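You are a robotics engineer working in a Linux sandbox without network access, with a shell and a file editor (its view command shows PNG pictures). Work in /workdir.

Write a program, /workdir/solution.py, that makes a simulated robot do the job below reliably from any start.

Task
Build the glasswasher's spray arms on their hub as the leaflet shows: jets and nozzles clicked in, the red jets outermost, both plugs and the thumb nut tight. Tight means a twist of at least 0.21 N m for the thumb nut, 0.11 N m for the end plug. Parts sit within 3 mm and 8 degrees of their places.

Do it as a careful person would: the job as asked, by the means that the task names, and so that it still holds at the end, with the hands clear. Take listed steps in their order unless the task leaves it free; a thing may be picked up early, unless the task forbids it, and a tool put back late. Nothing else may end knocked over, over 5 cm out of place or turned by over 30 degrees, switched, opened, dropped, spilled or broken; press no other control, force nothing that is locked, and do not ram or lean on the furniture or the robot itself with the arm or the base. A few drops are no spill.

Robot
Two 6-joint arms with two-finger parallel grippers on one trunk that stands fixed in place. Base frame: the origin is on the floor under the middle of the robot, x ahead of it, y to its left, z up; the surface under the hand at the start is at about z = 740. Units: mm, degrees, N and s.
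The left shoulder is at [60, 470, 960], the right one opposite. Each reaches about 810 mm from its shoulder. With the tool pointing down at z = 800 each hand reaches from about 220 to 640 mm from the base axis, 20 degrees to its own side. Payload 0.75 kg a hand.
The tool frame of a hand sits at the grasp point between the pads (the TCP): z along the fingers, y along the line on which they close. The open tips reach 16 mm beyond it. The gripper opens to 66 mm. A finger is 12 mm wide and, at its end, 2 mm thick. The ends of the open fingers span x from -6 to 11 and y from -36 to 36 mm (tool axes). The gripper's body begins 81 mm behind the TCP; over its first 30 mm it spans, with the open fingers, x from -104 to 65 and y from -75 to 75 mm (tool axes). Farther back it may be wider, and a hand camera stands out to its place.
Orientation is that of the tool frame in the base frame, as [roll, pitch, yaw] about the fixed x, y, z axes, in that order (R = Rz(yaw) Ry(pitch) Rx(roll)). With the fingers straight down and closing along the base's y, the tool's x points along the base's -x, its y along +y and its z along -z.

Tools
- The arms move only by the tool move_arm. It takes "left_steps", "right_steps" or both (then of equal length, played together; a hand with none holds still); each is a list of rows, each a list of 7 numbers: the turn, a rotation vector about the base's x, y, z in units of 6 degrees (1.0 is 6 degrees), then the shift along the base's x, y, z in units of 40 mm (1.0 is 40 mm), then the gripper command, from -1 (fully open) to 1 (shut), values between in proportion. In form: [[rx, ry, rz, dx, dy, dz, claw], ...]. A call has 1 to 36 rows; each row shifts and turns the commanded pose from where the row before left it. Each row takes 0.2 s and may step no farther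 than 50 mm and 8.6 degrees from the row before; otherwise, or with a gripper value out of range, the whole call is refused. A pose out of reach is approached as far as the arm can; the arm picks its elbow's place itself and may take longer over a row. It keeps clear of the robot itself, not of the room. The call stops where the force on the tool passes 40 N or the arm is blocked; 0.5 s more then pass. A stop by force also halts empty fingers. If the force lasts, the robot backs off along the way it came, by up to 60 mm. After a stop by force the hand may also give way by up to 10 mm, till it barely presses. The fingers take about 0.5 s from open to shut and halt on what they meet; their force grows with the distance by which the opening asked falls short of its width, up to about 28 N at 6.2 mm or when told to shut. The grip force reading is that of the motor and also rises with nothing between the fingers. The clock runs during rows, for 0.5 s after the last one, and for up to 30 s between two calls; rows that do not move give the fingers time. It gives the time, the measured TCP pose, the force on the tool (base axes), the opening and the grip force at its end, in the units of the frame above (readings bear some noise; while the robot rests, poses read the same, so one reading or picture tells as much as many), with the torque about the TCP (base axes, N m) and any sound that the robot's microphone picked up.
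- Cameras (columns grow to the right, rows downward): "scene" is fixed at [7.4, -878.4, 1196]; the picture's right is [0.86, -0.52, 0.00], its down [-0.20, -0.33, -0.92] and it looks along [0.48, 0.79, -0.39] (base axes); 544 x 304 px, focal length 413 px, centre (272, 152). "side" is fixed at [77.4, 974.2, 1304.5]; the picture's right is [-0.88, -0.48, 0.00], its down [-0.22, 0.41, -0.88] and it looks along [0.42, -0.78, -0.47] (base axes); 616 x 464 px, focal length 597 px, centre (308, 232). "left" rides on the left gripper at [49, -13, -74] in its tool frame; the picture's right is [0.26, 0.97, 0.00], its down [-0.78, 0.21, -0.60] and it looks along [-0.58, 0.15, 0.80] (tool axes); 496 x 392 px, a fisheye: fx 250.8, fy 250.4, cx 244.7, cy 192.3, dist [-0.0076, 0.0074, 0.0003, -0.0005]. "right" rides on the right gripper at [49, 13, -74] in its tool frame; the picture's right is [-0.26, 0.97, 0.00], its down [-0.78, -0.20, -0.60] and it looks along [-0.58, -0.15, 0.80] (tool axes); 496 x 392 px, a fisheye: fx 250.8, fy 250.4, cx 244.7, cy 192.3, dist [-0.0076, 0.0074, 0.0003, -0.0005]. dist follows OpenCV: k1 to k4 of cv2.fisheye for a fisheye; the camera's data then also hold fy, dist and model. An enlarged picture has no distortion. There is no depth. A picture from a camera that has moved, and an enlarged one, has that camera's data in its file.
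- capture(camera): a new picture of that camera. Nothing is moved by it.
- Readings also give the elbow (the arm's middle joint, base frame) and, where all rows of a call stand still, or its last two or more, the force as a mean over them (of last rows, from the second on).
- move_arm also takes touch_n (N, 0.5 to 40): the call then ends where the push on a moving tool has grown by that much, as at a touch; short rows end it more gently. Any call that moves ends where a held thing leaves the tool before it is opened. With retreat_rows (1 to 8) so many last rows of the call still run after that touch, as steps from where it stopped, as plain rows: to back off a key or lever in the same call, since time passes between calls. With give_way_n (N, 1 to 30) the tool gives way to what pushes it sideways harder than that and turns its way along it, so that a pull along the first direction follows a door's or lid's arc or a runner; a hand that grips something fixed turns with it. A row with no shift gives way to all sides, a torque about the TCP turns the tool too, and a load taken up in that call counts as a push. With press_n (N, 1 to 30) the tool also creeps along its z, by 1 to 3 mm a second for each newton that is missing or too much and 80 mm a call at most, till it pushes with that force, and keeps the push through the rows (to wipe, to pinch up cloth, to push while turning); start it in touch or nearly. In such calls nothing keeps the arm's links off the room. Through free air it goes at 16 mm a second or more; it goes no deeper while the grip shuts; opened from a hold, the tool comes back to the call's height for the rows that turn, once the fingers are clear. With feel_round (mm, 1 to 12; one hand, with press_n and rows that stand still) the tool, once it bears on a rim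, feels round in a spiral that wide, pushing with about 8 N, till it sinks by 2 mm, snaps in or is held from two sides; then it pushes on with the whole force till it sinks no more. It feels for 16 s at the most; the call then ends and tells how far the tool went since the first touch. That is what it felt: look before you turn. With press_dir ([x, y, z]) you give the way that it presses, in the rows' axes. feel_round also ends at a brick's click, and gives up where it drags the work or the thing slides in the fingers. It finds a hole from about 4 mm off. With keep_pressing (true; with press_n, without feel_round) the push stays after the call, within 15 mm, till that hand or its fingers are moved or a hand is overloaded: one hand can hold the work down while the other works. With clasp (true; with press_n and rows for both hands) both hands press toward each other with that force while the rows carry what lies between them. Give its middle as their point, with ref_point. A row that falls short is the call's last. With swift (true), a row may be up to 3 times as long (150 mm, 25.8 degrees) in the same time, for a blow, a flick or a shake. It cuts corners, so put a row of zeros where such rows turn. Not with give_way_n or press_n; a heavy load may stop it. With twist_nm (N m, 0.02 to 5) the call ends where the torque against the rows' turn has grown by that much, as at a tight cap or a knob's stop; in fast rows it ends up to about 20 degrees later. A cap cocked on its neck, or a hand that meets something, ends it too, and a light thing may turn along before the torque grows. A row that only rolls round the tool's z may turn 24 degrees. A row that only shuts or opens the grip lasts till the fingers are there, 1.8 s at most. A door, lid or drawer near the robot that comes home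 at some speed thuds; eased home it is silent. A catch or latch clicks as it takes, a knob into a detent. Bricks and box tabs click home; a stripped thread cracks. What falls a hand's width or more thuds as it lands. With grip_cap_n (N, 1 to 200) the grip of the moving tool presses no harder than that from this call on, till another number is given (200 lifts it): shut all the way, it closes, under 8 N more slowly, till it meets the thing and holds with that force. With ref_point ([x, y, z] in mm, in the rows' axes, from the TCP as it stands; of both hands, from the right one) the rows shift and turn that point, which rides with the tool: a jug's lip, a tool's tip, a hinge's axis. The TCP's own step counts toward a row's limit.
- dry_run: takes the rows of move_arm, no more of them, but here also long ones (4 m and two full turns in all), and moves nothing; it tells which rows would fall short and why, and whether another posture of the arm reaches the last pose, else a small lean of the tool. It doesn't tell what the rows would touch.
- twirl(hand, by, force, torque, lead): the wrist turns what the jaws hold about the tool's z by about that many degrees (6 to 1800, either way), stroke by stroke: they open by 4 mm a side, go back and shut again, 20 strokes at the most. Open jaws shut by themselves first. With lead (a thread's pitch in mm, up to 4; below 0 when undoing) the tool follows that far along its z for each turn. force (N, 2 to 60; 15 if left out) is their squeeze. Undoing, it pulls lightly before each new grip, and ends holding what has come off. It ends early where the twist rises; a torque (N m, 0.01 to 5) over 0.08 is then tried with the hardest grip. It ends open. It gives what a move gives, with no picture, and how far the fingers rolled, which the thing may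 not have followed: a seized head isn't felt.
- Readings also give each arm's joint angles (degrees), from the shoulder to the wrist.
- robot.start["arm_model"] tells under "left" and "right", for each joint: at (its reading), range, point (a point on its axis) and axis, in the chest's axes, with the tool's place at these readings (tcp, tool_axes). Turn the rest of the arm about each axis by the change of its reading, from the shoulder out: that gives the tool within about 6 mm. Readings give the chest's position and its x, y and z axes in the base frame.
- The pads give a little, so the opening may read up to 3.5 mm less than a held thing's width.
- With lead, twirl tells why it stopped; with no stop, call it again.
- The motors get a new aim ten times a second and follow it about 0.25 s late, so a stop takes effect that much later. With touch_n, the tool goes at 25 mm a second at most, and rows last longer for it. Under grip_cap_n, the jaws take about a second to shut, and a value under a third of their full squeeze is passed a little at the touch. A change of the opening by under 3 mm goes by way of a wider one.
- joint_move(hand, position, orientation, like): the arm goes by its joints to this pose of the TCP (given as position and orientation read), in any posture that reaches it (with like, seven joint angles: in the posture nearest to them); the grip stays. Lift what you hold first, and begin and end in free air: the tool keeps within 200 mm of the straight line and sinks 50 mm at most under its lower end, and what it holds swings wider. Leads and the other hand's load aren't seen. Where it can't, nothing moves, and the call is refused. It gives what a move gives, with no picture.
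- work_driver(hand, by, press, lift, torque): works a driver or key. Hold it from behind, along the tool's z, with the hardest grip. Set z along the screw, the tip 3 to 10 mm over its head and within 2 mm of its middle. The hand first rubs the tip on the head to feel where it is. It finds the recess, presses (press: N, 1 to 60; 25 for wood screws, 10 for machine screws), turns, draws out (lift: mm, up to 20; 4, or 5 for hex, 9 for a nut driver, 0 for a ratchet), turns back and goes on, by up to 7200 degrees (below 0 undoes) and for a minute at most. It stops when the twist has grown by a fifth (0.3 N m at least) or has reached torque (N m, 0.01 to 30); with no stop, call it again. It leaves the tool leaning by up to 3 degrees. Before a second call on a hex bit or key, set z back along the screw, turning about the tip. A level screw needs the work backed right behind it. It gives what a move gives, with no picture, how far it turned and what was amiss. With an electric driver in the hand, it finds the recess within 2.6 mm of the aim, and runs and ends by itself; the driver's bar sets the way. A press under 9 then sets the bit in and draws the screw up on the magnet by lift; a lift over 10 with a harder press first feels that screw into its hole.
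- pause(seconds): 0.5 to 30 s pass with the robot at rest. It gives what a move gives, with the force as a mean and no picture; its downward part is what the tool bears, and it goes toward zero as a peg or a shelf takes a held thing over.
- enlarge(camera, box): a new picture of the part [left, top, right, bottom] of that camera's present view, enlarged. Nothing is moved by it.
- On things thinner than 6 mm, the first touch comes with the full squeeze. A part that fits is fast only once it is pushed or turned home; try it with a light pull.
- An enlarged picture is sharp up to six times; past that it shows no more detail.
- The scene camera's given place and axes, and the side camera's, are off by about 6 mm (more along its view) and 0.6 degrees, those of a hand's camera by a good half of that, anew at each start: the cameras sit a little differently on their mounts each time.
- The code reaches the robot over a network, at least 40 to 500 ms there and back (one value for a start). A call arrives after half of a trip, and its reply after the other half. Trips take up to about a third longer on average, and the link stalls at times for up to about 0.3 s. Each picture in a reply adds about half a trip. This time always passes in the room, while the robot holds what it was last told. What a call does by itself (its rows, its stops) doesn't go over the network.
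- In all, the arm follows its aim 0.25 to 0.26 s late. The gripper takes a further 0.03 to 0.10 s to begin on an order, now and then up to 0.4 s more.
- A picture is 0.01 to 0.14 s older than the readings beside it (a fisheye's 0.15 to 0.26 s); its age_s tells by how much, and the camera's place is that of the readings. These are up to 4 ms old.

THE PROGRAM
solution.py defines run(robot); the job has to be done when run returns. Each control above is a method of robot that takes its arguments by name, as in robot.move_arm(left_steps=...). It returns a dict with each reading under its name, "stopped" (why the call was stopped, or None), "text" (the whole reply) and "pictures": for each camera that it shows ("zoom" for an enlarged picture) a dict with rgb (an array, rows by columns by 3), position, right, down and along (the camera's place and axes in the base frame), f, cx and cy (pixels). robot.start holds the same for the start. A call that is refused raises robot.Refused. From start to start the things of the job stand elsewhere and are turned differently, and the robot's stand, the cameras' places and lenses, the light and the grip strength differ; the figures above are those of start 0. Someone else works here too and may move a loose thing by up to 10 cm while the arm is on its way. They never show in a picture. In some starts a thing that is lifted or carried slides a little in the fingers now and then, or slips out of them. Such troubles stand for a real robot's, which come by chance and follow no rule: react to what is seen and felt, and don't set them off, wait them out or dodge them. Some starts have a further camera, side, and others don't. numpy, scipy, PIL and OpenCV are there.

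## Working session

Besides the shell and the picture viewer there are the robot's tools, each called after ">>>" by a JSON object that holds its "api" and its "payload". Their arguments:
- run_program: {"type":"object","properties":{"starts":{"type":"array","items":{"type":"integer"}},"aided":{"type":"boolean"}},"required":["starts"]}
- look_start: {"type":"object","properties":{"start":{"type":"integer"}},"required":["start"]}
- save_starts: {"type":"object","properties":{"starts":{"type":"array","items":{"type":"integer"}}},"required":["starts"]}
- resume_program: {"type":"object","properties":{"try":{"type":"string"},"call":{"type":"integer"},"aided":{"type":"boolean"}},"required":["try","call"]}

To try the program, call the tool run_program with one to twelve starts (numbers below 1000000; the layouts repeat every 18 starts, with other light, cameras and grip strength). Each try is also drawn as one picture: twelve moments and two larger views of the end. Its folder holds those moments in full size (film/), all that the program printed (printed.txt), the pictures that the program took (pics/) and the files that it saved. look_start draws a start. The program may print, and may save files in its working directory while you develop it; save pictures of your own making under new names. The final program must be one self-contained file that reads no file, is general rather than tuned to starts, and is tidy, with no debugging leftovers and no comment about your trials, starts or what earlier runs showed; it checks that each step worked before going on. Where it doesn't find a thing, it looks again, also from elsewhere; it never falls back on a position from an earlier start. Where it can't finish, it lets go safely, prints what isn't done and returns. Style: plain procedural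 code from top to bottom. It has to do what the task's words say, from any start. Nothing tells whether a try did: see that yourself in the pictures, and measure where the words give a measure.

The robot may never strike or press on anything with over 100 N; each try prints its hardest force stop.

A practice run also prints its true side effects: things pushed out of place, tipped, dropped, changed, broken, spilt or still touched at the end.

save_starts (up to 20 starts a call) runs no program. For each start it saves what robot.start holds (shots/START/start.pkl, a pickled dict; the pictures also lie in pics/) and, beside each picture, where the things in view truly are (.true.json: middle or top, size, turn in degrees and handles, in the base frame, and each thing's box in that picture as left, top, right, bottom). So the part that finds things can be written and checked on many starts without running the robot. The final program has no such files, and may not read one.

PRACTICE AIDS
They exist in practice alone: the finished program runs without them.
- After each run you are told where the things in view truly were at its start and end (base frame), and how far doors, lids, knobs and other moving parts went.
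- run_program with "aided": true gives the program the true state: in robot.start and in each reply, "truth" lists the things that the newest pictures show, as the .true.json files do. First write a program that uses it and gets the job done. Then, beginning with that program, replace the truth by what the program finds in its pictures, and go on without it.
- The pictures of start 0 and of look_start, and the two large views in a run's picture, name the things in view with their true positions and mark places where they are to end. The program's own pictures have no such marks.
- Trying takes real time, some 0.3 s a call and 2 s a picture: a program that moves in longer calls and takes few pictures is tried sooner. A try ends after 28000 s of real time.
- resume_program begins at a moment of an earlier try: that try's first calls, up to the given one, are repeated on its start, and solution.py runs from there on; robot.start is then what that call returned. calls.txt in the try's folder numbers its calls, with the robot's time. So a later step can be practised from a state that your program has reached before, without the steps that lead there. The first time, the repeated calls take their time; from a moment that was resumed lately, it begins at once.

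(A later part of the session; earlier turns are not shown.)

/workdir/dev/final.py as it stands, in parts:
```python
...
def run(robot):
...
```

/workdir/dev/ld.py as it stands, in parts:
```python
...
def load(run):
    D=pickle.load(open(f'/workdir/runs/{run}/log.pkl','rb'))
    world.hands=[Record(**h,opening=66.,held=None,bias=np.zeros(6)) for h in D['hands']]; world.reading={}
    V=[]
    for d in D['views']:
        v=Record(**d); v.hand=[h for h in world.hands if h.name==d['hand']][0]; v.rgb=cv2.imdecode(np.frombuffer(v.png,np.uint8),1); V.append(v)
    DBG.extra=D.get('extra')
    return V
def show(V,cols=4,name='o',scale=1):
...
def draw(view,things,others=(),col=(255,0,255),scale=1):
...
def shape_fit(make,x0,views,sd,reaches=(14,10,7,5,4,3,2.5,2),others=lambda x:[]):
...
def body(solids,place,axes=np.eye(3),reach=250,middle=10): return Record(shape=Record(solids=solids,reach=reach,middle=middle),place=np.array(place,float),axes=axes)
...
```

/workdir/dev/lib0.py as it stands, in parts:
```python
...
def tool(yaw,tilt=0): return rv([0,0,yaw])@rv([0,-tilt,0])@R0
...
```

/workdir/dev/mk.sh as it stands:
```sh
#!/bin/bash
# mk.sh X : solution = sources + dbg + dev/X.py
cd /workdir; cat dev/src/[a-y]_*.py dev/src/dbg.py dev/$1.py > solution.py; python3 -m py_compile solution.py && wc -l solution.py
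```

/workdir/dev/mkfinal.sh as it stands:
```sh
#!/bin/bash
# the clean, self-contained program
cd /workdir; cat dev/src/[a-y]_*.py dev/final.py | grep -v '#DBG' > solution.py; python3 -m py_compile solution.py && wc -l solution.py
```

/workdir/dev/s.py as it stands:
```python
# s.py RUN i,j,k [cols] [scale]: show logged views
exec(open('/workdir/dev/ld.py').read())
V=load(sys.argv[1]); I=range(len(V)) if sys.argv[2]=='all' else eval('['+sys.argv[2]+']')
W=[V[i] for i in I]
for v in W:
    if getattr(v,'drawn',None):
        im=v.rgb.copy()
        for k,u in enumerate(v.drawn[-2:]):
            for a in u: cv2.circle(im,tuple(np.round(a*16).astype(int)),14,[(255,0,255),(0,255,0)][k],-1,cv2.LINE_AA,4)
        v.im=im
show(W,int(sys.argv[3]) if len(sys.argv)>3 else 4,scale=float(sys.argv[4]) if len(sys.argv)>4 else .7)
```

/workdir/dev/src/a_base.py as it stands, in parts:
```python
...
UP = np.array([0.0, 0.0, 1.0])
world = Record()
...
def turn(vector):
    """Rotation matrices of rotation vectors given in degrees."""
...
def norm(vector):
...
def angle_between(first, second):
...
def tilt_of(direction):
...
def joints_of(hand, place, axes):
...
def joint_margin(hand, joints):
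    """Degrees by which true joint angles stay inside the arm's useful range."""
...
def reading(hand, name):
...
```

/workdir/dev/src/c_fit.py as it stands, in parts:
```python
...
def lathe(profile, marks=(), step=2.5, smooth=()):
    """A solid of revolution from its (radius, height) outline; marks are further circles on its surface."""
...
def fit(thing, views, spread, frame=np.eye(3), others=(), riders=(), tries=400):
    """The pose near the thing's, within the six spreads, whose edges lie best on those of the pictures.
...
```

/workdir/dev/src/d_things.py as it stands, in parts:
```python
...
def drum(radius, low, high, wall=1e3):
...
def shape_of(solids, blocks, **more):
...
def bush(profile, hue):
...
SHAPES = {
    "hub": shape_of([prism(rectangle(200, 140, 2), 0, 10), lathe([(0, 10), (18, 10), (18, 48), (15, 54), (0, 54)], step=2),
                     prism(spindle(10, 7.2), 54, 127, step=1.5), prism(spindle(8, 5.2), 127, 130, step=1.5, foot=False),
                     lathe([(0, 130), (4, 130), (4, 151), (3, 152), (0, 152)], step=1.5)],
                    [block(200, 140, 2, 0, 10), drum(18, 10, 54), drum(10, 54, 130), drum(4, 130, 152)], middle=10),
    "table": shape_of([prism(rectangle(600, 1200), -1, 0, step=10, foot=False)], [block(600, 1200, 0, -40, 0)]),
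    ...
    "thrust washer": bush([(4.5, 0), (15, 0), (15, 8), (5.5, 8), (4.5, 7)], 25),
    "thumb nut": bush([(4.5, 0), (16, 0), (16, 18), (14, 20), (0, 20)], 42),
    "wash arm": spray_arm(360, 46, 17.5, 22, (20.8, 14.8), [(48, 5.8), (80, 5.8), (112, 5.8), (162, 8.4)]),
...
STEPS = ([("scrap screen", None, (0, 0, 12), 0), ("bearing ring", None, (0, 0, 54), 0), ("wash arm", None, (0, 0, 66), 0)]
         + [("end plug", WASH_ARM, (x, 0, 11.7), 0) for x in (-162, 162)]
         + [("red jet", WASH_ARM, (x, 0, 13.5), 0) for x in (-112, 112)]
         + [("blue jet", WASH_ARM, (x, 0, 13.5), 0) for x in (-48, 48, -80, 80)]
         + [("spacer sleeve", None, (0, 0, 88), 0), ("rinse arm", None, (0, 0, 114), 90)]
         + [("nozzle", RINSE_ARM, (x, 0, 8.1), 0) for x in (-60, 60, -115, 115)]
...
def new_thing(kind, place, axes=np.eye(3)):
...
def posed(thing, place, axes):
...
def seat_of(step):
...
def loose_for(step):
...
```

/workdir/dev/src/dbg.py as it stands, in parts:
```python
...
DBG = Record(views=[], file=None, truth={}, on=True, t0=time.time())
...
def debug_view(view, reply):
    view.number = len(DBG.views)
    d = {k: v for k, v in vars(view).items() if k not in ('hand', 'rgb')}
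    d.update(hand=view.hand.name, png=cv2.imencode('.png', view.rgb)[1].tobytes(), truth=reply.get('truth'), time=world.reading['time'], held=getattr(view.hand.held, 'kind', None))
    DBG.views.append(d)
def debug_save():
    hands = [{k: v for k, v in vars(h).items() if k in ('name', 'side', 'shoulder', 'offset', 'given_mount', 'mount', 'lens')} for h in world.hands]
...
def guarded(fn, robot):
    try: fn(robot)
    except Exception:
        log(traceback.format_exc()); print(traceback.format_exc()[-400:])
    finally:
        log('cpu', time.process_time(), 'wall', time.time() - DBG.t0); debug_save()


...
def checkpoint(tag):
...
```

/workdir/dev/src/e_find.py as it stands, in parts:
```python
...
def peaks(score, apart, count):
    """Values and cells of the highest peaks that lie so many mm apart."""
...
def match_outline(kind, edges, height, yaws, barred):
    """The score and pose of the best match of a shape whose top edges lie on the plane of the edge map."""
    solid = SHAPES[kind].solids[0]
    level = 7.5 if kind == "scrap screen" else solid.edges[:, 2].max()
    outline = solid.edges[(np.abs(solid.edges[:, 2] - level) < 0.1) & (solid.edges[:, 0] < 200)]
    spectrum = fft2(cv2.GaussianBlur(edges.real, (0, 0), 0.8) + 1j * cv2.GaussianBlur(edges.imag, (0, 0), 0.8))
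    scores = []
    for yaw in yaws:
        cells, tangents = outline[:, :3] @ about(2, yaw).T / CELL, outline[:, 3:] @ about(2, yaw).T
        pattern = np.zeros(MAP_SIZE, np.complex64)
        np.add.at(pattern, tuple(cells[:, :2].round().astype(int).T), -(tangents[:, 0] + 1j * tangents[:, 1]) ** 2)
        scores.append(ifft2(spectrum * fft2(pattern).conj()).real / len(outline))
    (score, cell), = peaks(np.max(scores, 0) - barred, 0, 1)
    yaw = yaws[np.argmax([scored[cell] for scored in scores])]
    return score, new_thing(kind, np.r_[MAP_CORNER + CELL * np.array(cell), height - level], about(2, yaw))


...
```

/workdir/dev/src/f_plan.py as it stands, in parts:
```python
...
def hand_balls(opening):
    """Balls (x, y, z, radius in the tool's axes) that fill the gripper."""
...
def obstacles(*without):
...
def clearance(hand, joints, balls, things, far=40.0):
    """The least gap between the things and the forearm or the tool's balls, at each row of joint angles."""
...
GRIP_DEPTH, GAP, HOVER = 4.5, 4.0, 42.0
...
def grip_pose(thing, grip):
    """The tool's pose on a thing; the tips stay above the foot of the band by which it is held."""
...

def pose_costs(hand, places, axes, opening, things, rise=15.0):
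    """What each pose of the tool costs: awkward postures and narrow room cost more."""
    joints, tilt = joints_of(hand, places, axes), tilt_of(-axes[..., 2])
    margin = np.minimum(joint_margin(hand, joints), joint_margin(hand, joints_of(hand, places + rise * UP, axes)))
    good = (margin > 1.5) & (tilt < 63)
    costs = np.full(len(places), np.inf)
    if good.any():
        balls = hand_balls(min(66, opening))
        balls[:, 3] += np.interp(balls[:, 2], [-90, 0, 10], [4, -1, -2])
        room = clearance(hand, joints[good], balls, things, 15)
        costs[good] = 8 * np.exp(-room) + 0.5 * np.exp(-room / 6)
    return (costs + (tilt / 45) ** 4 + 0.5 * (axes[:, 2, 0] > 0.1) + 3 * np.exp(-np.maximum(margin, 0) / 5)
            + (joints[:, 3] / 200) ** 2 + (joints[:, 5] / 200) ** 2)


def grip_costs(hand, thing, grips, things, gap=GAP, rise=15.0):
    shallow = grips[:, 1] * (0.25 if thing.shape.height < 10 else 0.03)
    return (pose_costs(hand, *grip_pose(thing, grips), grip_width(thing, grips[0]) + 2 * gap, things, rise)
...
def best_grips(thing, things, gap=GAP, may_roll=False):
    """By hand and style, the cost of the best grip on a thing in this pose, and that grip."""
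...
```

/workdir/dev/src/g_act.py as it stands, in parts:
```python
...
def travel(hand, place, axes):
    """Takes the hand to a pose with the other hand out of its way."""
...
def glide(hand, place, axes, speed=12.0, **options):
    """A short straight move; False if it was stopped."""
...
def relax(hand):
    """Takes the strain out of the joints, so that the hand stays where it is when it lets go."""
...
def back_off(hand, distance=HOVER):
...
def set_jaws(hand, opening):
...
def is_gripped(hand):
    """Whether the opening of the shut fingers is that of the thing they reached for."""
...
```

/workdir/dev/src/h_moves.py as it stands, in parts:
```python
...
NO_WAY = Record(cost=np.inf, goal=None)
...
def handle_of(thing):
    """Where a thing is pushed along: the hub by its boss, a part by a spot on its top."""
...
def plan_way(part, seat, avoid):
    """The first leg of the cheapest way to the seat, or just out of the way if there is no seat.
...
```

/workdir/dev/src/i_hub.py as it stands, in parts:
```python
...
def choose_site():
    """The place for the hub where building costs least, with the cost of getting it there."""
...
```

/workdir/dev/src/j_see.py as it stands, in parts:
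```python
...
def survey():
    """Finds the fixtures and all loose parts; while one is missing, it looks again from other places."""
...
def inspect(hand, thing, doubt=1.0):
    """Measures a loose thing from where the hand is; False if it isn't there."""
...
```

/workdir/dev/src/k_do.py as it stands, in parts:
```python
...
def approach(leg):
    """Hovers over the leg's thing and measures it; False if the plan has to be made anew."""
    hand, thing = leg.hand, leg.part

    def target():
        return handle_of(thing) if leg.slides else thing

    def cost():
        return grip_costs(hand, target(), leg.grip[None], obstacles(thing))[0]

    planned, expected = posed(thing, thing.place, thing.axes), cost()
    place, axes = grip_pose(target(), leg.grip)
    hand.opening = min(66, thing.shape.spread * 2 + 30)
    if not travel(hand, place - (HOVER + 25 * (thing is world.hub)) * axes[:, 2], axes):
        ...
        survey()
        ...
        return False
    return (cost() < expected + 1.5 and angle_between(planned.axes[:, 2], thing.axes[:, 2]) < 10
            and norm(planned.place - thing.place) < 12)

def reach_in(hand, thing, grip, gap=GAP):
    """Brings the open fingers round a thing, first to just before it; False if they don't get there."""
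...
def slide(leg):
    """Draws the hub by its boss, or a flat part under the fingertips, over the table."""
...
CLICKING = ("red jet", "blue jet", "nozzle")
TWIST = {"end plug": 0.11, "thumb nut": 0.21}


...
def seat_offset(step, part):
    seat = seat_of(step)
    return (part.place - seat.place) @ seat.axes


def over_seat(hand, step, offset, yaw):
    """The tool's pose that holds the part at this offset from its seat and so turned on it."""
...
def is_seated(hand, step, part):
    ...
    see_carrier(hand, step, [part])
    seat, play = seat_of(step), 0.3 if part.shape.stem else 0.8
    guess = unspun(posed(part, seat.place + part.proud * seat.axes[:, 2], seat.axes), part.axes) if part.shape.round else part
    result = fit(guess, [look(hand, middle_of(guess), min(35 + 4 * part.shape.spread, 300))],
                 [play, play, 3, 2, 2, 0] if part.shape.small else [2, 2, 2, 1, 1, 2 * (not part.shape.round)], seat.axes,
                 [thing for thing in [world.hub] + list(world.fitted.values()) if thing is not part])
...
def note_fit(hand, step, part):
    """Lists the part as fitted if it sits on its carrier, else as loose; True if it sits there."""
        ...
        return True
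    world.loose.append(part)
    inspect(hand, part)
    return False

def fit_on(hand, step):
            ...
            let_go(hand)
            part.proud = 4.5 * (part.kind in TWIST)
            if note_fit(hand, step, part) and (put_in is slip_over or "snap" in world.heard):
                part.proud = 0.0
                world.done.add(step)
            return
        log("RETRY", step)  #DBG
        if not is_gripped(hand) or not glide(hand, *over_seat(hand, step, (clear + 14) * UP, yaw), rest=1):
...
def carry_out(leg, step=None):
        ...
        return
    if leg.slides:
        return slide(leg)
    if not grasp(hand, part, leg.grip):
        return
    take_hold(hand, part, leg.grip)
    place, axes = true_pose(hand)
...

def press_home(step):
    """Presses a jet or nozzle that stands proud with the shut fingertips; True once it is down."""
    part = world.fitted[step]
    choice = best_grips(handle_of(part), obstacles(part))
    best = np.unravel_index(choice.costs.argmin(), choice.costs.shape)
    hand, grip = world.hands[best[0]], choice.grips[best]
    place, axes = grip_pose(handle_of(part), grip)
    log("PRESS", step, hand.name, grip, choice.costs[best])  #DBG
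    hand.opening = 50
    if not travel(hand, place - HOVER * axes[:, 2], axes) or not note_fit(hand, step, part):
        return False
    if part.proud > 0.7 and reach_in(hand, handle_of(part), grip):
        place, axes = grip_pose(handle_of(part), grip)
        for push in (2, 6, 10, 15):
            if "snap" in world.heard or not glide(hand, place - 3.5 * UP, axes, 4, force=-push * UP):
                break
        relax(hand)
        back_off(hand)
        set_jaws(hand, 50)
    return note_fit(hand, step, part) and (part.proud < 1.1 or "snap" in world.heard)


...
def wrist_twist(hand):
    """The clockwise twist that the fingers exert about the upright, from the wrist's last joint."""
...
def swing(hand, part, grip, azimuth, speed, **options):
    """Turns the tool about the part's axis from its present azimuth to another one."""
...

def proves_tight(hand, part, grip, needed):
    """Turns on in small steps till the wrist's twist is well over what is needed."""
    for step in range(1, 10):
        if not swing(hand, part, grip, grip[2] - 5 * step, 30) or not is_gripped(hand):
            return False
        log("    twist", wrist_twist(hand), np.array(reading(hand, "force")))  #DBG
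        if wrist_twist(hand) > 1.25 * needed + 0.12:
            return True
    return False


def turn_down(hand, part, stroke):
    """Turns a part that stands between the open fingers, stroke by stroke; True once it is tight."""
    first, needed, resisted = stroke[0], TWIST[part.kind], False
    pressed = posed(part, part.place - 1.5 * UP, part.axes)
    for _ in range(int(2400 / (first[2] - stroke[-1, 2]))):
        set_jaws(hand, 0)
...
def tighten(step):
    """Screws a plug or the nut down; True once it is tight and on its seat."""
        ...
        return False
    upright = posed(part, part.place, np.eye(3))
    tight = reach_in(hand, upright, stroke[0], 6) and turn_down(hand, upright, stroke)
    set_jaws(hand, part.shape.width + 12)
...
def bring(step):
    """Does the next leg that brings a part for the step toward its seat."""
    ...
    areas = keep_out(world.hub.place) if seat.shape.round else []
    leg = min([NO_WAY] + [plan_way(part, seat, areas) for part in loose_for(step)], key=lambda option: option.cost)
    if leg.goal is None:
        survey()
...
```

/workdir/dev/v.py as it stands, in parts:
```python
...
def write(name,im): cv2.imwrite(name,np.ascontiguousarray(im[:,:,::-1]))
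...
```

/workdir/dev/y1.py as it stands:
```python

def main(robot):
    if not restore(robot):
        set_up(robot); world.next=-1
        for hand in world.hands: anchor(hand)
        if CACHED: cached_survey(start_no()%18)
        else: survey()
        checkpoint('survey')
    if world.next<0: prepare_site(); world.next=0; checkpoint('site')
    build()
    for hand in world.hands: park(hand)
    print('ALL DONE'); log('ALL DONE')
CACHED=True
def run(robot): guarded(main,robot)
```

View /workdir/runs/027_start12/film.png

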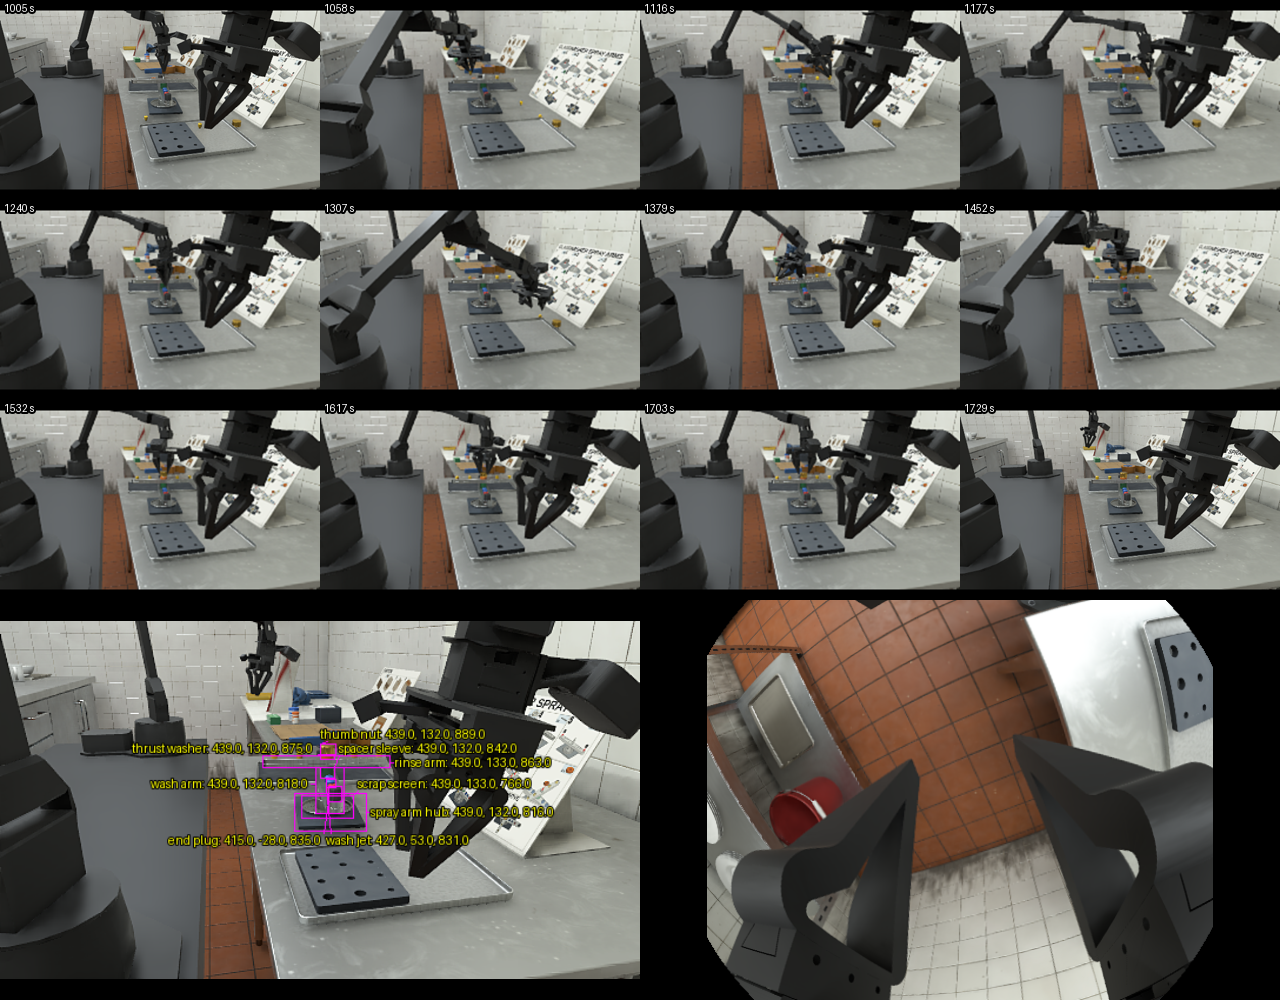

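```bash
cd /workdir; python3 dev/s.py 027_start12 132,133,136,141,144,147,112,124 4 0.6; cat dev/t_noz.py; grep -v "glide\|capture\|outline\|spots" runs/027_start12/log.txt | cut -c1-130 | awk '/LEG 16/{exit} /LEG|seated|RETRY|heard|PRESS|entered/'
```

```text
exec(open('dev/ld.py').read())
np.set_printoptions(precision=2)
V=load('022_start12')
def prof(x):
    r0,rs,zc,zs,R,zh,rt,H,rh=x
    return lathe([(0,0),(r0,0),(rs,zc),(rs,zs),(R,zs),(R,zh),(rt,H),(0,H)],[(rh,H+.1)],1.0)
x0=[2.3,3.9,3,8.5,7,18.5,4,21.8,2.3]
def mk(x): return [body([prof(x[5:])],x[:3],turn([x[3],x[4],0]),reach=30)]
vs=[V[i] for i in (150,151,152,153,154)]
x,sd=shape_fit(mk,np.r_[622,106,740,0,0,x0],vs,[3,3,2,1,1]+[1]*9,reaches=(14,10,8,7,5,4,3,2.5,2,2)); print(x,sd)
for v in vs: draw(v,mk(x))
out=vs[:3]
for i in (155,158,42):
    v=V[i]; 
    SHAPES['nozzle']=stemmed([(0,0),(x[5],0),(x[6],x[7]),(x[6],x[8]),(x[9],x[8]),(x[9],x[10]),(x[11],x[12]),(0,x[12])],47,[(x[13],x[12]+.1)])
    best=None
    for lean in (7.5,22.5,52.5,65):
        t=new_thing('nozzle',[0,0,0]); p,a=grip_pose(t,[lean,3.5,0,0]); A=v.tool[1]@a.T
        t=new_thing('nozzle',v.tool[0]-A@p,A)
        f=fit(t,[v],[4,.8,4,1,10,1],v.tool[1],tries=1200)
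        if best is None or f.support>best.support: best=f
    print(i,best.support,v.tool[1].T@(middle_of(best)-v.tool[0]))
    A=v.tool[1]
    def mk2(y): return [body([prof(y[5:])],best.place+A@y[:3],turn(A@[y[3],y[4],0])@best.axes,reach=30)]
    y,sd=shape_fit(mk2,np.r_[0,0,0,0,0,x[5:]],[v],[1,.3,1,1,3]+[.5]*4+[.02]+[.5]*4,reaches=(8,7,5,4,3,2.5,2,2)); print(y,sd)
    draw(v,mk2(y)); out.append(v)
show(out,3,scale=.8)
1004.7 LEG 13 nozzle [341.9 -12.6 737.6] left [ 15.    3.5 312.    0. ]  to [504.4 120.5 862.6] cost 0.48
1028.3     entered? [ 0.3  0.7 -0.6] tilt 1.14
1030.7     entered? [0.5 1.2 0.4] tilt 0.85
1033.1        move_arm  {'heard': 'snap'}
1037.5   seated? 13 v 12 [-0.4 -0.3  0.2] tilt 0.89 sup 0.93
1037.5 LEG 14 nozzle [ 514. -128.  744.] right [37.5  3.5 72.   0. ]  to [385.6 135.7 864.1] cost 1.94
1072.4     entered? [-0.2 -0.5  4.4] tilt 4.54
1075.7     entered? [-0.  -0.   3.8] tilt 1.12
1078.3        move_arm  {'heard': 'snap'}
1082.7   seated? 14 v 25 [-0.5 -0.1  0.7] tilt 3.88 sup 0.74
1082.7 LEG 15 nozzle [618. 112. 740.] left [ 45.    3.5 288.    0. ]  to [557.7 112.8 863.2] cost 3.79
1115.7     entered? [-0.3 -0.5  5.7] tilt 3.21
1118.6        move_arm  {'heard': 'snap'}
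1123.0   seated? 15 v 35 [0.2 0.3 0.9] tilt 4.24 sup 0.24
1123.0 LEG 15 nozzle [571.7  92.4 854.9] left [ 22.5   3.5 276.    0. ]  to [558.3 109.5 861.2] cost 4.16
1129.2 LEG 15 nozzle [559.2 112.2 863. ] left [ 15.    3.5 312.    0. ]  to [558.3 109.5 861.2] cost 0.69
1154.9        move_arm  {'heard': 'pop'}
1161.1     entered? [4.1 4.1 7.9] tilt 3.36
1161.1 RETRY 15
1177.0     entered? [ 0.8 -0.3  5.3] tilt 3.96
1180.2        move_arm  {'heard': 'snap'}
1184.5   seated? 15 v 53 [-0.5 -0.4  0.9] tilt 2.28 sup 0.93
1184.5 PRESS 5 left [ 15.   0. 312.   0.] 0.07
1188.4   seated? 5 v 56 [0.2 0.2 0.5] tilt 0.12 sup 0.92
1188.4   seated? 5 v 59 [0.3 0.2 0.8] tilt 0.09 sup 0.9
1188.4 PRESS 6 left [  7.5   0.  336.    0. ] 0.04
1194.2   seated? 6 v 62 [0.  0.1 0.9] tilt 0.82 sup 0.94
1209.3   seated? 6 v 65 [0.1 0.1 0.4] tilt 1.05 sup 0.94
1209.3 PRESS 7 left [  0.   0. 288.   0.] 0.09
1214.1   seated? 7 v 68 [ 0.2 -0.1  0.1] tilt 1.17 sup 0.85
1214.1   seated? 7 v 71 [ 0.2 -0.2 -0.1] tilt 1.51 sup 0.8
1214.1 PRESS 8 left [ 15.   0. 312.   0.] 0.09
1219.7   seated? 8 v 74 [-0.4  0.3  0.9] tilt 0.19 sup 0.93
1232.8   seated? 8 v 77 [-0.4  0.3  0.9] tilt 0.26 sup 0.92
1232.8 PRESS 9 left [  7.5   0.  312.    0. ] 0.06
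1236.9   seated? 9 v 80 [-0.2  0.2  0.8] tilt 0.13 sup 0.92
1243.7        move_arm  {'heard': 'snap'}
1248.1   seated? 9 v 83 [-0.  -0.1 -0. ] tilt 0.13 sup 0.93
1248.1 PRESS 10 left [  7.5   0.  324.    0. ] 0.04
1252.7   seated? 10 v 86 [ 0.1 -0.2  0.1] tilt 0.38 sup 0.93
1252.7   seated? 10 v 89 [ 0.1 -0.2  0.1] tilt 0.6 sup 0.93
1252.7 PRESS 13 left [  7.5   0.  324.    0. ] 0.05
1258.2   seated? 13 v 92 [-0.   0.1 -0.7] tilt 0.58 sup 0.94
1258.2   seated? 13 v 95 [-0.1  0.1 -0.9] tilt 1.06 sup 0.94
1258.2 PRESS 14 left [  7.5   0.  312.    0. ] 0.04
1263.1   seated? 14 v 98 [-0.5 -0.2  0.9] tilt 2.98 sup 0.9
1277.1   seated? 14 v 101 [-0.2 -0.1  0.8] tilt 2.21 sup 0.89
1277.1 PRESS 15 left [ 22.5   0.  324.    0. ] 0.13
1281.2   seated? 15 v 104 [-0.3 -0.3  1. ] tilt 1.21 sup 0.9
1296.6   seated? 15 v 107 [-0.1 -0.1  0.4] tilt 0.38 sup 0.9
```

View /workdir/dev/o.png

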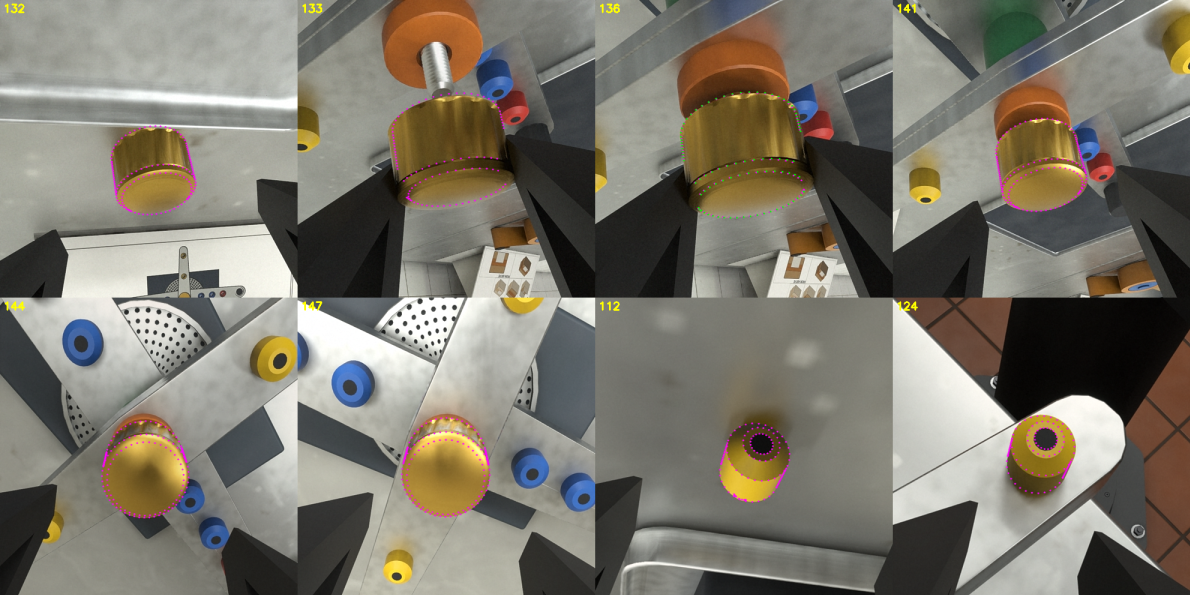

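```bash
cd /workdir; python3 - <<'E'
exec(open('dev/ld.py').read())
V=load('027_start12')
for i in (133,136): V[i].im=V[i].rgb
show([V[133],V[136],V[141]],3,name='o1')
print(V[133].rgb.shape)
E
python3 dev/s.py 027_start12 33,34,35,36 4 0.6; grep -v "glide\|capture" runs/027_start12/log.txt | awk '$1>1118 && $1<1130' | cut -c1-170
```

```text
(496, 496, 3)
1118.6        move_arm  {'heard': 'snap'}
1118.6     at 0 6  [-0.1 -0.1 -2.8] snap [-1.2 -1.   8.7]
1123.0   carrier v 33 [444.5 127.  855.1] d [-0.2  2.   0.1] [-0.4 -3.  -1.8] sup 0.74 381
1123.0   seated? 15 v 35 [0.2 0.3 0.9] tilt 4.24 sup 0.24
1123.0   inspect nozzle v 36 [571.7  92.4 854.9] d [ 12.4 -18.7   2.4] tilt 7.89 sup 0.46 0.64
1123.0 LEG 15 nozzle [571.7  92.4 854.9] left [ 22.5   3.5 276.    0. ]  to [558.3 109.5 861.2] cost 4.16
1129.2   inspect nozzle v 37 [559.2 112.2 863. ] d [-12.5  19.8   8.1] tilt 1.09 sup 0.93 0.82
1129.2 LEG 15 nozzle [559.2 112.2 863. ] left [ 15.    3.5 312.    0. ]  to [558.3 109.5 861.2] cost 0.69
```

View /workdir/dev/o.png

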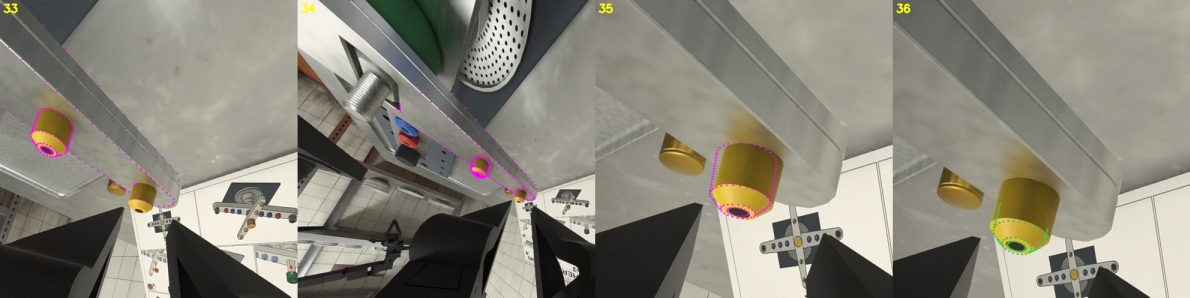

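View /workdir/dev/o1.png

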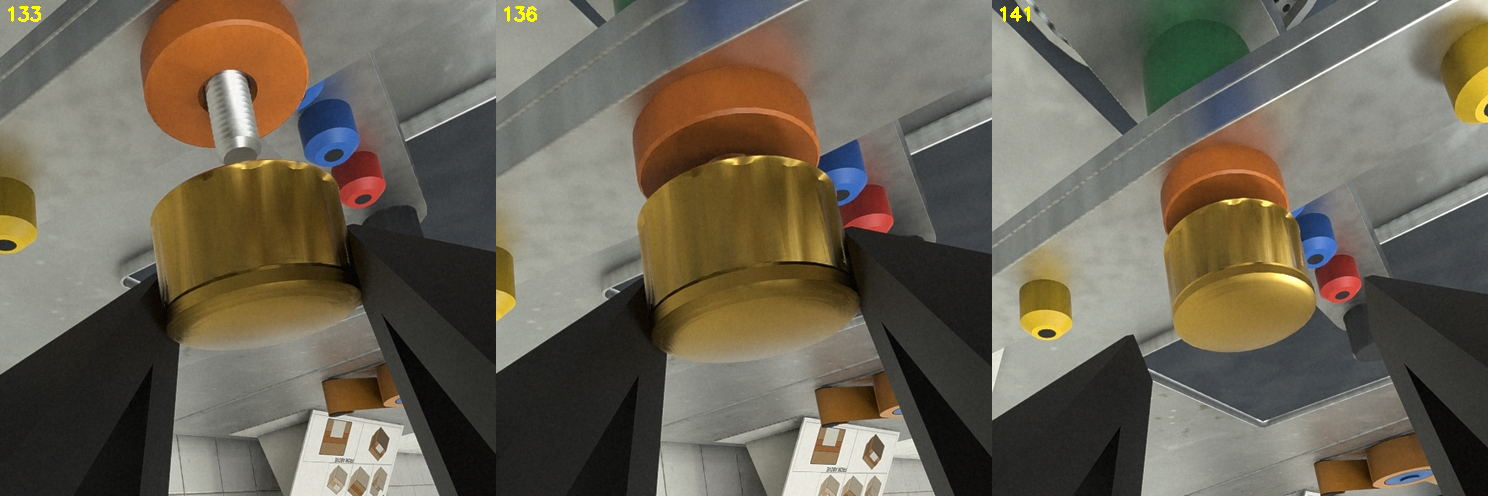

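```bash
cd /workdir; sed -n 40,80p dev/ld.py; cat > dev/t_nut.py <<'E'
exec(open('dev/ld.py').read())
np.set_printoptions(precision=2)
V=load('027_start12')
def prof(x):
    r0,zc,R,z1,r2,z2,z3=x
    return lathe([(0,0),(r0,0),(R,zc),(R,z1),(r2,z2),(r2,z3),(0,z3)],[],1.0,smooth=(2,))
x0=[15.5,.7,16,16.3,15,17.3,20]
init={132:([662.2,-125,739.3]),141:[443.1,129,885.3],144:[443.6,129,887.6],147:[444.4,128.6,880]}
vs=[V[i] for i in (132,133,136,141,144,147)]
P=[]
SHAPES['thumb nut']=shape_of([prof(x0)],[drum(16,0,20)],width=32,band=(0,20))
for v in vs:
    if v.number in init: t=new_thing('thumb nut',init[v.number]); f=fit(t,[v],[2,2,2,2,2,0],tries=1200)
    else:
        t=new_thing('thumb nut',[0,0,0]); p,a=grip_pose(t,[37.5,0,0,0]); A=v.tool[1]@a.T
        t=new_thing('thumb nut',v.tool[0]-A@p,A); f=fit(t,[v],[3,.8,3,1,5,1],v.tool[1],tries=1200)
    print(v.number,f.support,f.place,tilt_of(f.axes[:,2])); P.append(f)
out=[]
for v,f in zip(vs,P):
    def mk2(y): return [body([prof(y[5:])],f.place+y[:3],turn([y[3],y[4],0])@f.axes,reach=30)]
    y,sd=shape_fit(mk2,np.r_[0,0,0,0,0,x0],[v],[2,2,2,2,2,.3,.1,.02,1,1,1,1],reaches=(6,5,4,3,2.5,2,2)); print(y)
    draw(v,mk2(y)); out.append(v)
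show(out,3,scale=.8)
E
python3 dev/t_nut.py
```

```text
    for reach in reaches:
        T=make(x); TT=[make(x+0.05*e) for e in np.eye(len(x))]; A=[];G=[];S=[]
        for v in views:
            for k,t in enumerate(T):
                p,u,n=visible_edges(t,v,T)
                if len(p)<5: continue
                g,s=nearest_edges(v,u,n,reach); J=[]
                for T2 in TT:
                    t2=T2[k]; e=np.vstack([outline_seen_from(so,(v.place-t2.place)@t2.axes) for so in t2.shape.solids]); P=t2.place+e[:,:3]@t2.axes.T
                    d,i=cKDTree(P).query(p); tang=e[i,3:]@t2.axes.T; q=P[i]+tang*((p-P[i])*tang).sum(1)[:,None]
                    J.append(((project(v,q)-u)*n).sum(1)/0.05*(d<.3))
                A.append(np.array(J).T);G.append(g);S.append(s)
        A=np.vstack(A);G=np.concatenate(G);S=np.concatenate(S); st=np.zeros(len(x))
        for _ in range(6):
            w=S/(1+((G-A@st)/(0.4*reach))**2)**2; N=A.T@(w[:,None]*A)+np.diag(sd**-2.); st=np.linalg.solve(N,A.T@(w*G)-(x-x0)/sd**2)
        x=x+st
    return x,np.sqrt(np.diag(np.linalg.inv(N)))
def body(solids,place,axes=np.eye(3),reach=250,middle=10): return Record(shape=Record(solids=solids,reach=reach,middle=middle),place=np.array(place,float),axes=axes)
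def truths(V):
    T=[]
    for v in V:
        for t in v.truth or []:
            if not any(t['name']==u['name'] and norm(np.subtract(t['centre'],u['centre']))<12 for u in T): T.append(t)
    return T
132 0.6576689258146226 [ 661.89 -125.08  738.45] 2.1176566176084193
133 0.48365182806216417 [449.63 133.28 900.18] 4.169853325940257
136 0.46986443613814255 [445.02 129.61 884.93] 3.2896253353401645
141 0.5547174305951931 [443.63 127.57 886.26] 1.7674284305113193
144 0.5683833089400243 [444.01 128.37 889.97] 3.812041034869035
147 0.6077066467655345 [444.78 128.47 881.46] 0.5303100243502286
[ 0.12  0.05  0.22  0.23 -0.85 15.99  0.7  16.   16.29 15.92 18.18 19.14]
[ 0.24  0.2  -0.58 -1.93  0.93 15.61  0.7  16.   16.2  15.65 17.7  20.42]
[-1.07 -1.24  1.62 -1.09  0.46 16.17  0.7  16.   15.23 15.37 16.16 18.83]
[ 0.35  0.41 -0.76  0.01 -0.16 15.65  0.7  16.   16.68 15.78 18.48 19.97]
[ 0.6   0.4  -2.34 -3.01  0.2  15.5   0.7  16.   16.16 15.96 18.4  18.45]
[-0.13 -0.05  0.05 -0.08  0.13 15.5   0.7  16.   16.3  15.93 16.54 20.35]
```

View /workdir/dev/o.png

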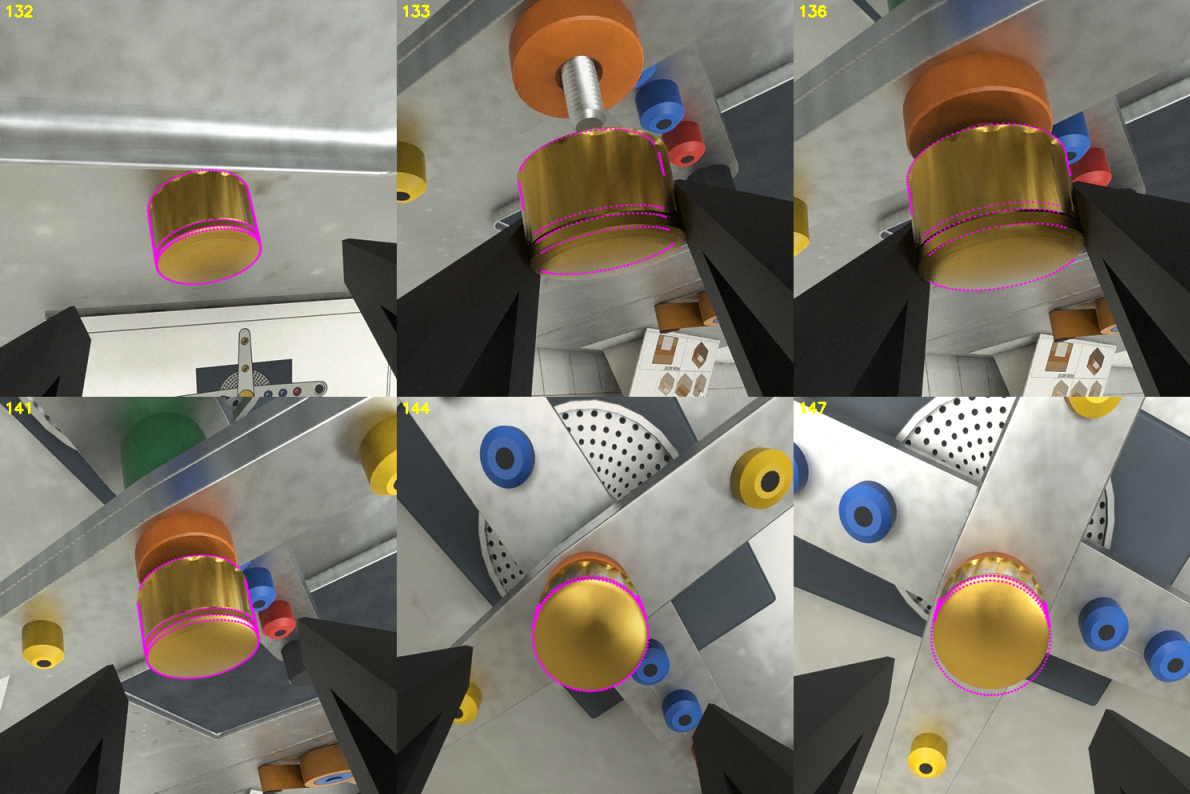

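```bash
cd /workdir; python3 - <<'E'
s=open('dev/t_nut.py').read()
s=s.replace("""    r0,zc,R,z1,r2,z2,z3=x
    return lathe([(0,0),(r0,0),(R,zc),(R,z1),(r2,z2),(r2,z3),(0,z3)],[],1.0,smooth=(2,))
x0=[15.5,.7,16,16.3,15,17.3,20]""","""    r0,R,z1,z2=x
    return lathe([(0,0),(r0,0),(R,z1),(R,z2),(0,20)],[],1.0)
x0=[15.8,16,16.3,18.5]""").replace("[2,2,2,2,2,.3,.1,.02,1,1,1,1]","[2,2,2,2,2,.3,.02,1,1]")
open('dev/t_nut.py','w').write(s)
E
python3 dev/t_nut.py
```

```text
132 0.85574604959925 [ 661.6  -125.21  739.32] 0.06046573109416448
133 0.6165947093944008 [446.1  128.8  903.99] 6.334991965511131
136 0.6484579901963391 [443.3  127.14 886.52] 1.1408499866977964
141 0.7857842203414587 [443.55 127.33 887.07] 0.11455915830636607
144 0.8202392126503052 [444.31 128.32 887.4 ] 0.7722294613016523
147 0.8340503159997642 [444.2  128.26 879.94] 1.1560993767201004
[ 0.54  0.23 -0.47  0.23 -0.29 15.99 16.   16.71 18.68]
[ 0.58  1.25 -0.89  0.47  0.74 16.01 16.   16.69 18.75]
[ 0.29  0.59 -0.33  0.56  0.17 15.89 16.   16.58 18.62]
[ 0.28  0.55 -0.54  0.38 -0.17 15.99 16.   16.76 18.79]
[ 0.01  0.38  0.34  1.02  0.31 16.15 16.   17.48 18.59]
[ 0.47  0.13 -0.63  0.27 -0.76 16.05 16.   15.76 18.56]
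```

```bash
cd /workdir; cat > dev/ed.py <<'E'
def sub(f,a,b,n=1):
    s=open('/workdir/dev/src/'+f).read(); assert s.count(a)>=1,(f,a)
    if n: assert s.count(a)==n,(f,a,s.count(a))
    open('/workdir/dev/src/'+f,'w').write(s.replace(a,b))
def put(f,name,text):
    "replace the top-level def"
    import re
    s=open('/workdir/dev/src/'+f).read(); a=s.index('def '+name+'('); m=re.compile(r'\n\n\n(?=\S)|\n*\Z').search(s,a)
    open('/workdir/dev/src/'+f,'w').write(s[:a]+text.strip('\n')+s[m.start():])
E
python3 - <<'E'
exec(open('dev/ed.py').read())
sub('d_things.py','bush([(4.5, 0), (16, 0), (16, 18), (14, 20), (0, 20)], 42)','bush([(0, 0), (16, 0), (16, 16.7), (16, 18.7), (0, 20)], 42)')
put('f_plan.py','pose_costs','''
def pose_costs(hand, places, axes, opening, things, rise=15.0):
    """What each pose of the tool costs: awkward postures and narrow room, there or on the way in, cost more."""
    joints, tilt = joints_of(hand, places, axes), tilt_of(-axes[..., 2])
    before = joints_of(hand, places - HOVER * axes[..., 2], axes)
    margin = np.minimum(joint_margin(hand, joints), joint_margin(hand, joints_of(hand, places + rise * UP, axes)))
    good = (margin > 1.5) & (joint_margin(hand, before) > -3) & (tilt < 63)
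    costs = np.full(len(places), np.inf)
    if good.any():
        balls = hand_balls(min(66, opening))
        balls[:, 3] += np.interp(balls[:, 2], [-90, 0, 10], [4, -1, -2])
        room = np.minimum(clearance(hand, joints[good], balls, things, 15),
                          clearance(hand, before[good], hand_balls(min(66, opening + 22)), things, 15))
        costs[good] = 8 * np.exp(-room) + 0.5 * np.exp(-room / 6)
    return (costs + (tilt / 45) ** 4 + 0.5 * (axes[:, 2, 0] > 0.1) + 3 * np.exp(-np.maximum(margin, 0) / 5)
            + (joints[:, 3] / 200) ** 2 + (joints[:, 5] / 200) ** 2)
''')
f='k_do.py'
sub(f,'''    return (cost() < expected + 1.5 and angle_between(planned.axes[:, 2], thing.axes[:, 2]) < 10
            and norm(planned.place - thing.place) < 12)''','''    shift = norm(planned.place - thing.place)
    return (shift < 2.5 or shift < 12 and cost() < expected + 1.5) and angle_between(planned.axes[:, 2], thing.axes[:, 2]) < 10''')
sub(f,'''TWIST = {"end plug": 0.11, "thumb nut": 0.21}
''','''TWIST = {"end plug": 0.11, "thumb nut": 0.21}  # N m
THREAD = {"end plug": 4.5, "thumb nut": 8.0}  # mm that are screwed down
''')
sub(f,"    seat, play = seat_of(step), 0.3 if part.shape.stem else 0.8\n","    seat = seat_of(step)\n")
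sub(f,"[play, play, 3, 2, 2, 0]","[1.2, 1.2, 3, 2, 2, 0]")
sub(f,'''    world.loose.append(part)
    inspect(hand, part)
    return False''','''    world.loose.append(part)
    return False''')
sub(f,"part.proud = 4.5 * (part.kind in TWIST)","part.proud = THREAD.get(part.kind, 0.0)")
sub(f,'''            if note_fit(hand, step, part) and (put_in is slip_over or "snap" in world.heard):
                part.proud = 0.0
                world.done.add(step)
            return
''','''            return note_fit(hand, step, part)
''')
sub(f,'''    if leg.slides:
        return slide(leg)
''','''    if leg.slides:
        return slide(leg)
    if step is not None and is_at_seat(part, step) and note_fit(hand, step, part):
        return
''')
sub(f,'''def over_seat(''','''def is_at_seat(part, step):
    return norm(seat_offset(step, part)) < 16


def over_seat(''')
sub(f,'''    leg = min([NO_WAY] + [plan_way(part, seat, areas) for part in loose_for(step)], key=lambda option: option.cost)
''','''    parts = [part for part in loose_for(step) if is_at_seat(part, step)] or loose_for(step)
    leg = min([NO_WAY] + [plan_way(part, seat, areas) for part in parts], key=lambda option: option.cost)
''')
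put(f,'press_home','''
def press_home(step):
    """Presses a jet or nozzle that was not heard to click with the shut fingertips; True once it is down."""
    part = world.fitted[step]
    choice = best_grips(handle_of(part), obstacles(part))
    best = np.unravel_index(choice.costs.argmin(), choice.costs.shape)
    hand, grip = world.hands[best[0]], choice.grips[best]
    place, axes = grip_pose(handle_of(part), grip)
    log("PRESS", step, hand.name, grip, choice.costs[best])  #DBG
    hand.opening = 50
    if not (travel(hand, place - HOVER * axes[:, 2], axes) and note_fit(hand, step, part)):
        return False
    pressed = reach_in(hand, handle_of(part), grip)
    place, axes = grip_pose(handle_of(part), grip)
    for push in (2, 6, 10, 15):
        pressed = pressed and ("snap" in world.heard or glide(hand, place - 4.5 * UP, axes, 4, force=-push * UP))
    relax(hand)
    back_off(hand)
    set_jaws(hand, 50)
    return note_fit(hand, step, part) and ("snap" in world.heard or pressed and part.proud < 1.8)
''')
put(f,'proves_tight','''
def proves_tight(hand, part, grip, needed):
    """Turns on in small steps till the wrist's twist is well over what is needed, or stays over it as the pads slip."""
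    twists = []
    for step in range(1, 10):
        if not swing(hand, part, grip, grip[2] - 5 * step, 30) or not is_gripped(hand):
            return False
        twists.append(wrist_twist(hand))
        log("    twist", wrist_twist(hand), np.array(reading(hand, "force")))  #DBG
        if twists[-1] > 1.25 * needed + 0.12:
            return True
    return np.median(twists) > needed + 0.05
''')
sub(f,"range(int(2400 / (first[2] - stroke[-1, 2])))","range(int(3000 / (first[2] - stroke[-1, 2])))")
sub(f,"    upright = posed(part, part.place, np.eye(3))\n    tight","    upright = posed(part, part.place - 0.3 * part.proud * UP, np.eye(3))\n    tight")
put(f,'build','''
def make_fast(step):
    """Screws down or presses home a part that sits on its carrier; True once it is fast."""
    if STEPS[step][0] in TWIST:
        return tighten(step)
    return STEPS[step][0] not in CLICKING or "snap" in world.heard or press_home(step)


def build():
    """Works on the first open step till none is left; a part that is heard to pop out opens its step again."""
    tries = [0] * len(STEPS)
    while len(world.done) < len(STEPS):
        step, world.heard = min(set(range(len(STEPS))) - world.done), ""
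        tries[step] += 1
        if tries[step] > 20:
            raise RuntimeError(f"the {STEPS[step][0]} could not be fitted")
        if step not in world.fitted:
            bring(step)
        if step in world.fitted and make_fast(step):
            world.fitted[step].proud = 0.0
            world.done.add(step)
        if "pop" in world.heard:
            world.done -= {other for other in world.done if STEPS[other][0] in CLICKING}
        if step in world.done: checkpoint(step)  #DBG
''')
# debug: pictures go to disk
sub('dbg.py',"png=cv2.imencode('.png', view.rgb)[1].tobytes(), ","")
sub('dbg.py',"    DBG.views.append(d)\n","    DBG.views.append(d); os.makedirs('views',exist_ok=True); cv2.imwrite(f'views/{view.number}.png',view.rgb)\n")
sub('dbg.py',"log('cpu', time.process_time(),","log('cpu', time.process_time(), 'MB', __import__('resource').getrusage(0).ru_maxrss//1024,")
s=open('dev/ld.py').read()
s=s.replace("v.rgb=cv2.imdecode(np.frombuffer(v.png,np.uint8),1);","v.rgb=cv2.imdecode(np.frombuffer(v.png,np.uint8),1) if 'png' in d else cv2.imread(f'/workdir/runs/{run}/views/{v.number}.png');")
open('dev/ld.py','w').write(s)
E
cat dev/s.py; ls runs/027_start12 runs/027_start12/pics | head -20; du -sh runs; df -h /workdir | tail -1; free -m
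cat > dev/t_mem.py <<'E'
exec(open('dev/ld.py').read())
import resource
m=lambda:resource.getrusage(0).ru_maxrss//1024
V=load('sv14'); print(m()); world.hub=None; world.fitted={}; world.missed=[]; t=time.time()
sweep=lambda s:V[:22]
log=lambda *a:0
survey(); print(m(),time.time()-t); choose_site(); print(m(),time.time()-t)
E
python3 dev/t_mem.py
```

```text
# s.py RUN i,j,k [cols] [scale]: show logged views
exec(open('/workdir/dev/ld.py').read())
V=load(sys.argv[1]); I=range(len(V)) if sys.argv[2]=='all' else eval('['+sys.argv[2]+']')
W=[V[i] for i in I]
for v in W:
    if getattr(v,'drawn',None):
        im=v.rgb.copy()
        for k,u in enumerate(v.drawn[-2:]):
            for a in u: cv2.circle(im,tuple(np.round(a*16).astype(int)),14,[(255,0,255),(0,255,0)][k],-1,cv2.LINE_AA,4)
        v.im=im
show(W,int(sys.argv[3]) if len(sys.argv)>3 else 4,scale=float(sys.argv[4]) if len(sys.argv)>4 else .7)
runs/027_start12:
calls.txt
cp_10.pkl
cp_13.pkl
cp_14.pkl
cp_15.pkl
cp_16.pkl
cp_17.pkl
cp_18.pkl
cp_5.pkl
cp_6.pkl
cp_7.pkl
cp_8.pkl
cp_9.pkl
film
film.png
log.pkl
log.txt
pics
printed.txt
2.3G	runs
/dev/vda        252G  4.0G   78G   5% /
               total        used        free      shared  buff/cache   available
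Mem:            3984         333        3414          13         464        3651
Swap:              0           0           0
119
494 11.172277688980103
494 18.144987106323242
```

```bash
cd /workdir; python3 - <<'E'
exec(open('dev/ed.py').read())
sub('e_find.py','''    scores = []
    for yaw in yaws:''','''    best = (-np.inf,)
    for yaw in yaws:''')
sub('e_find.py','''        scores.append(ifft2(spectrum * fft2(pattern).conj()).real / len(outline))
    (score, cell), = peaks(np.max(scores, 0) - barred, 0, 1)
    yaw = yaws[np.argmax([scored[cell] for scored in scores])]
''','''        best = max(best, peaks(ifft2(spectrum * fft2(pattern).conj()).real / len(outline) - barred, 0, 1)[0] + (yaw,))
    score, cell, yaw = best
''')
E
python3 dev/t_mem.py; sed -i 's/^CACHED=True/CACHED=False/' dev/y1.py; dev/mk.sh y1
```

```text
119
248 11.362908363342285
258 18.625566959381104
2211 solution.py
```

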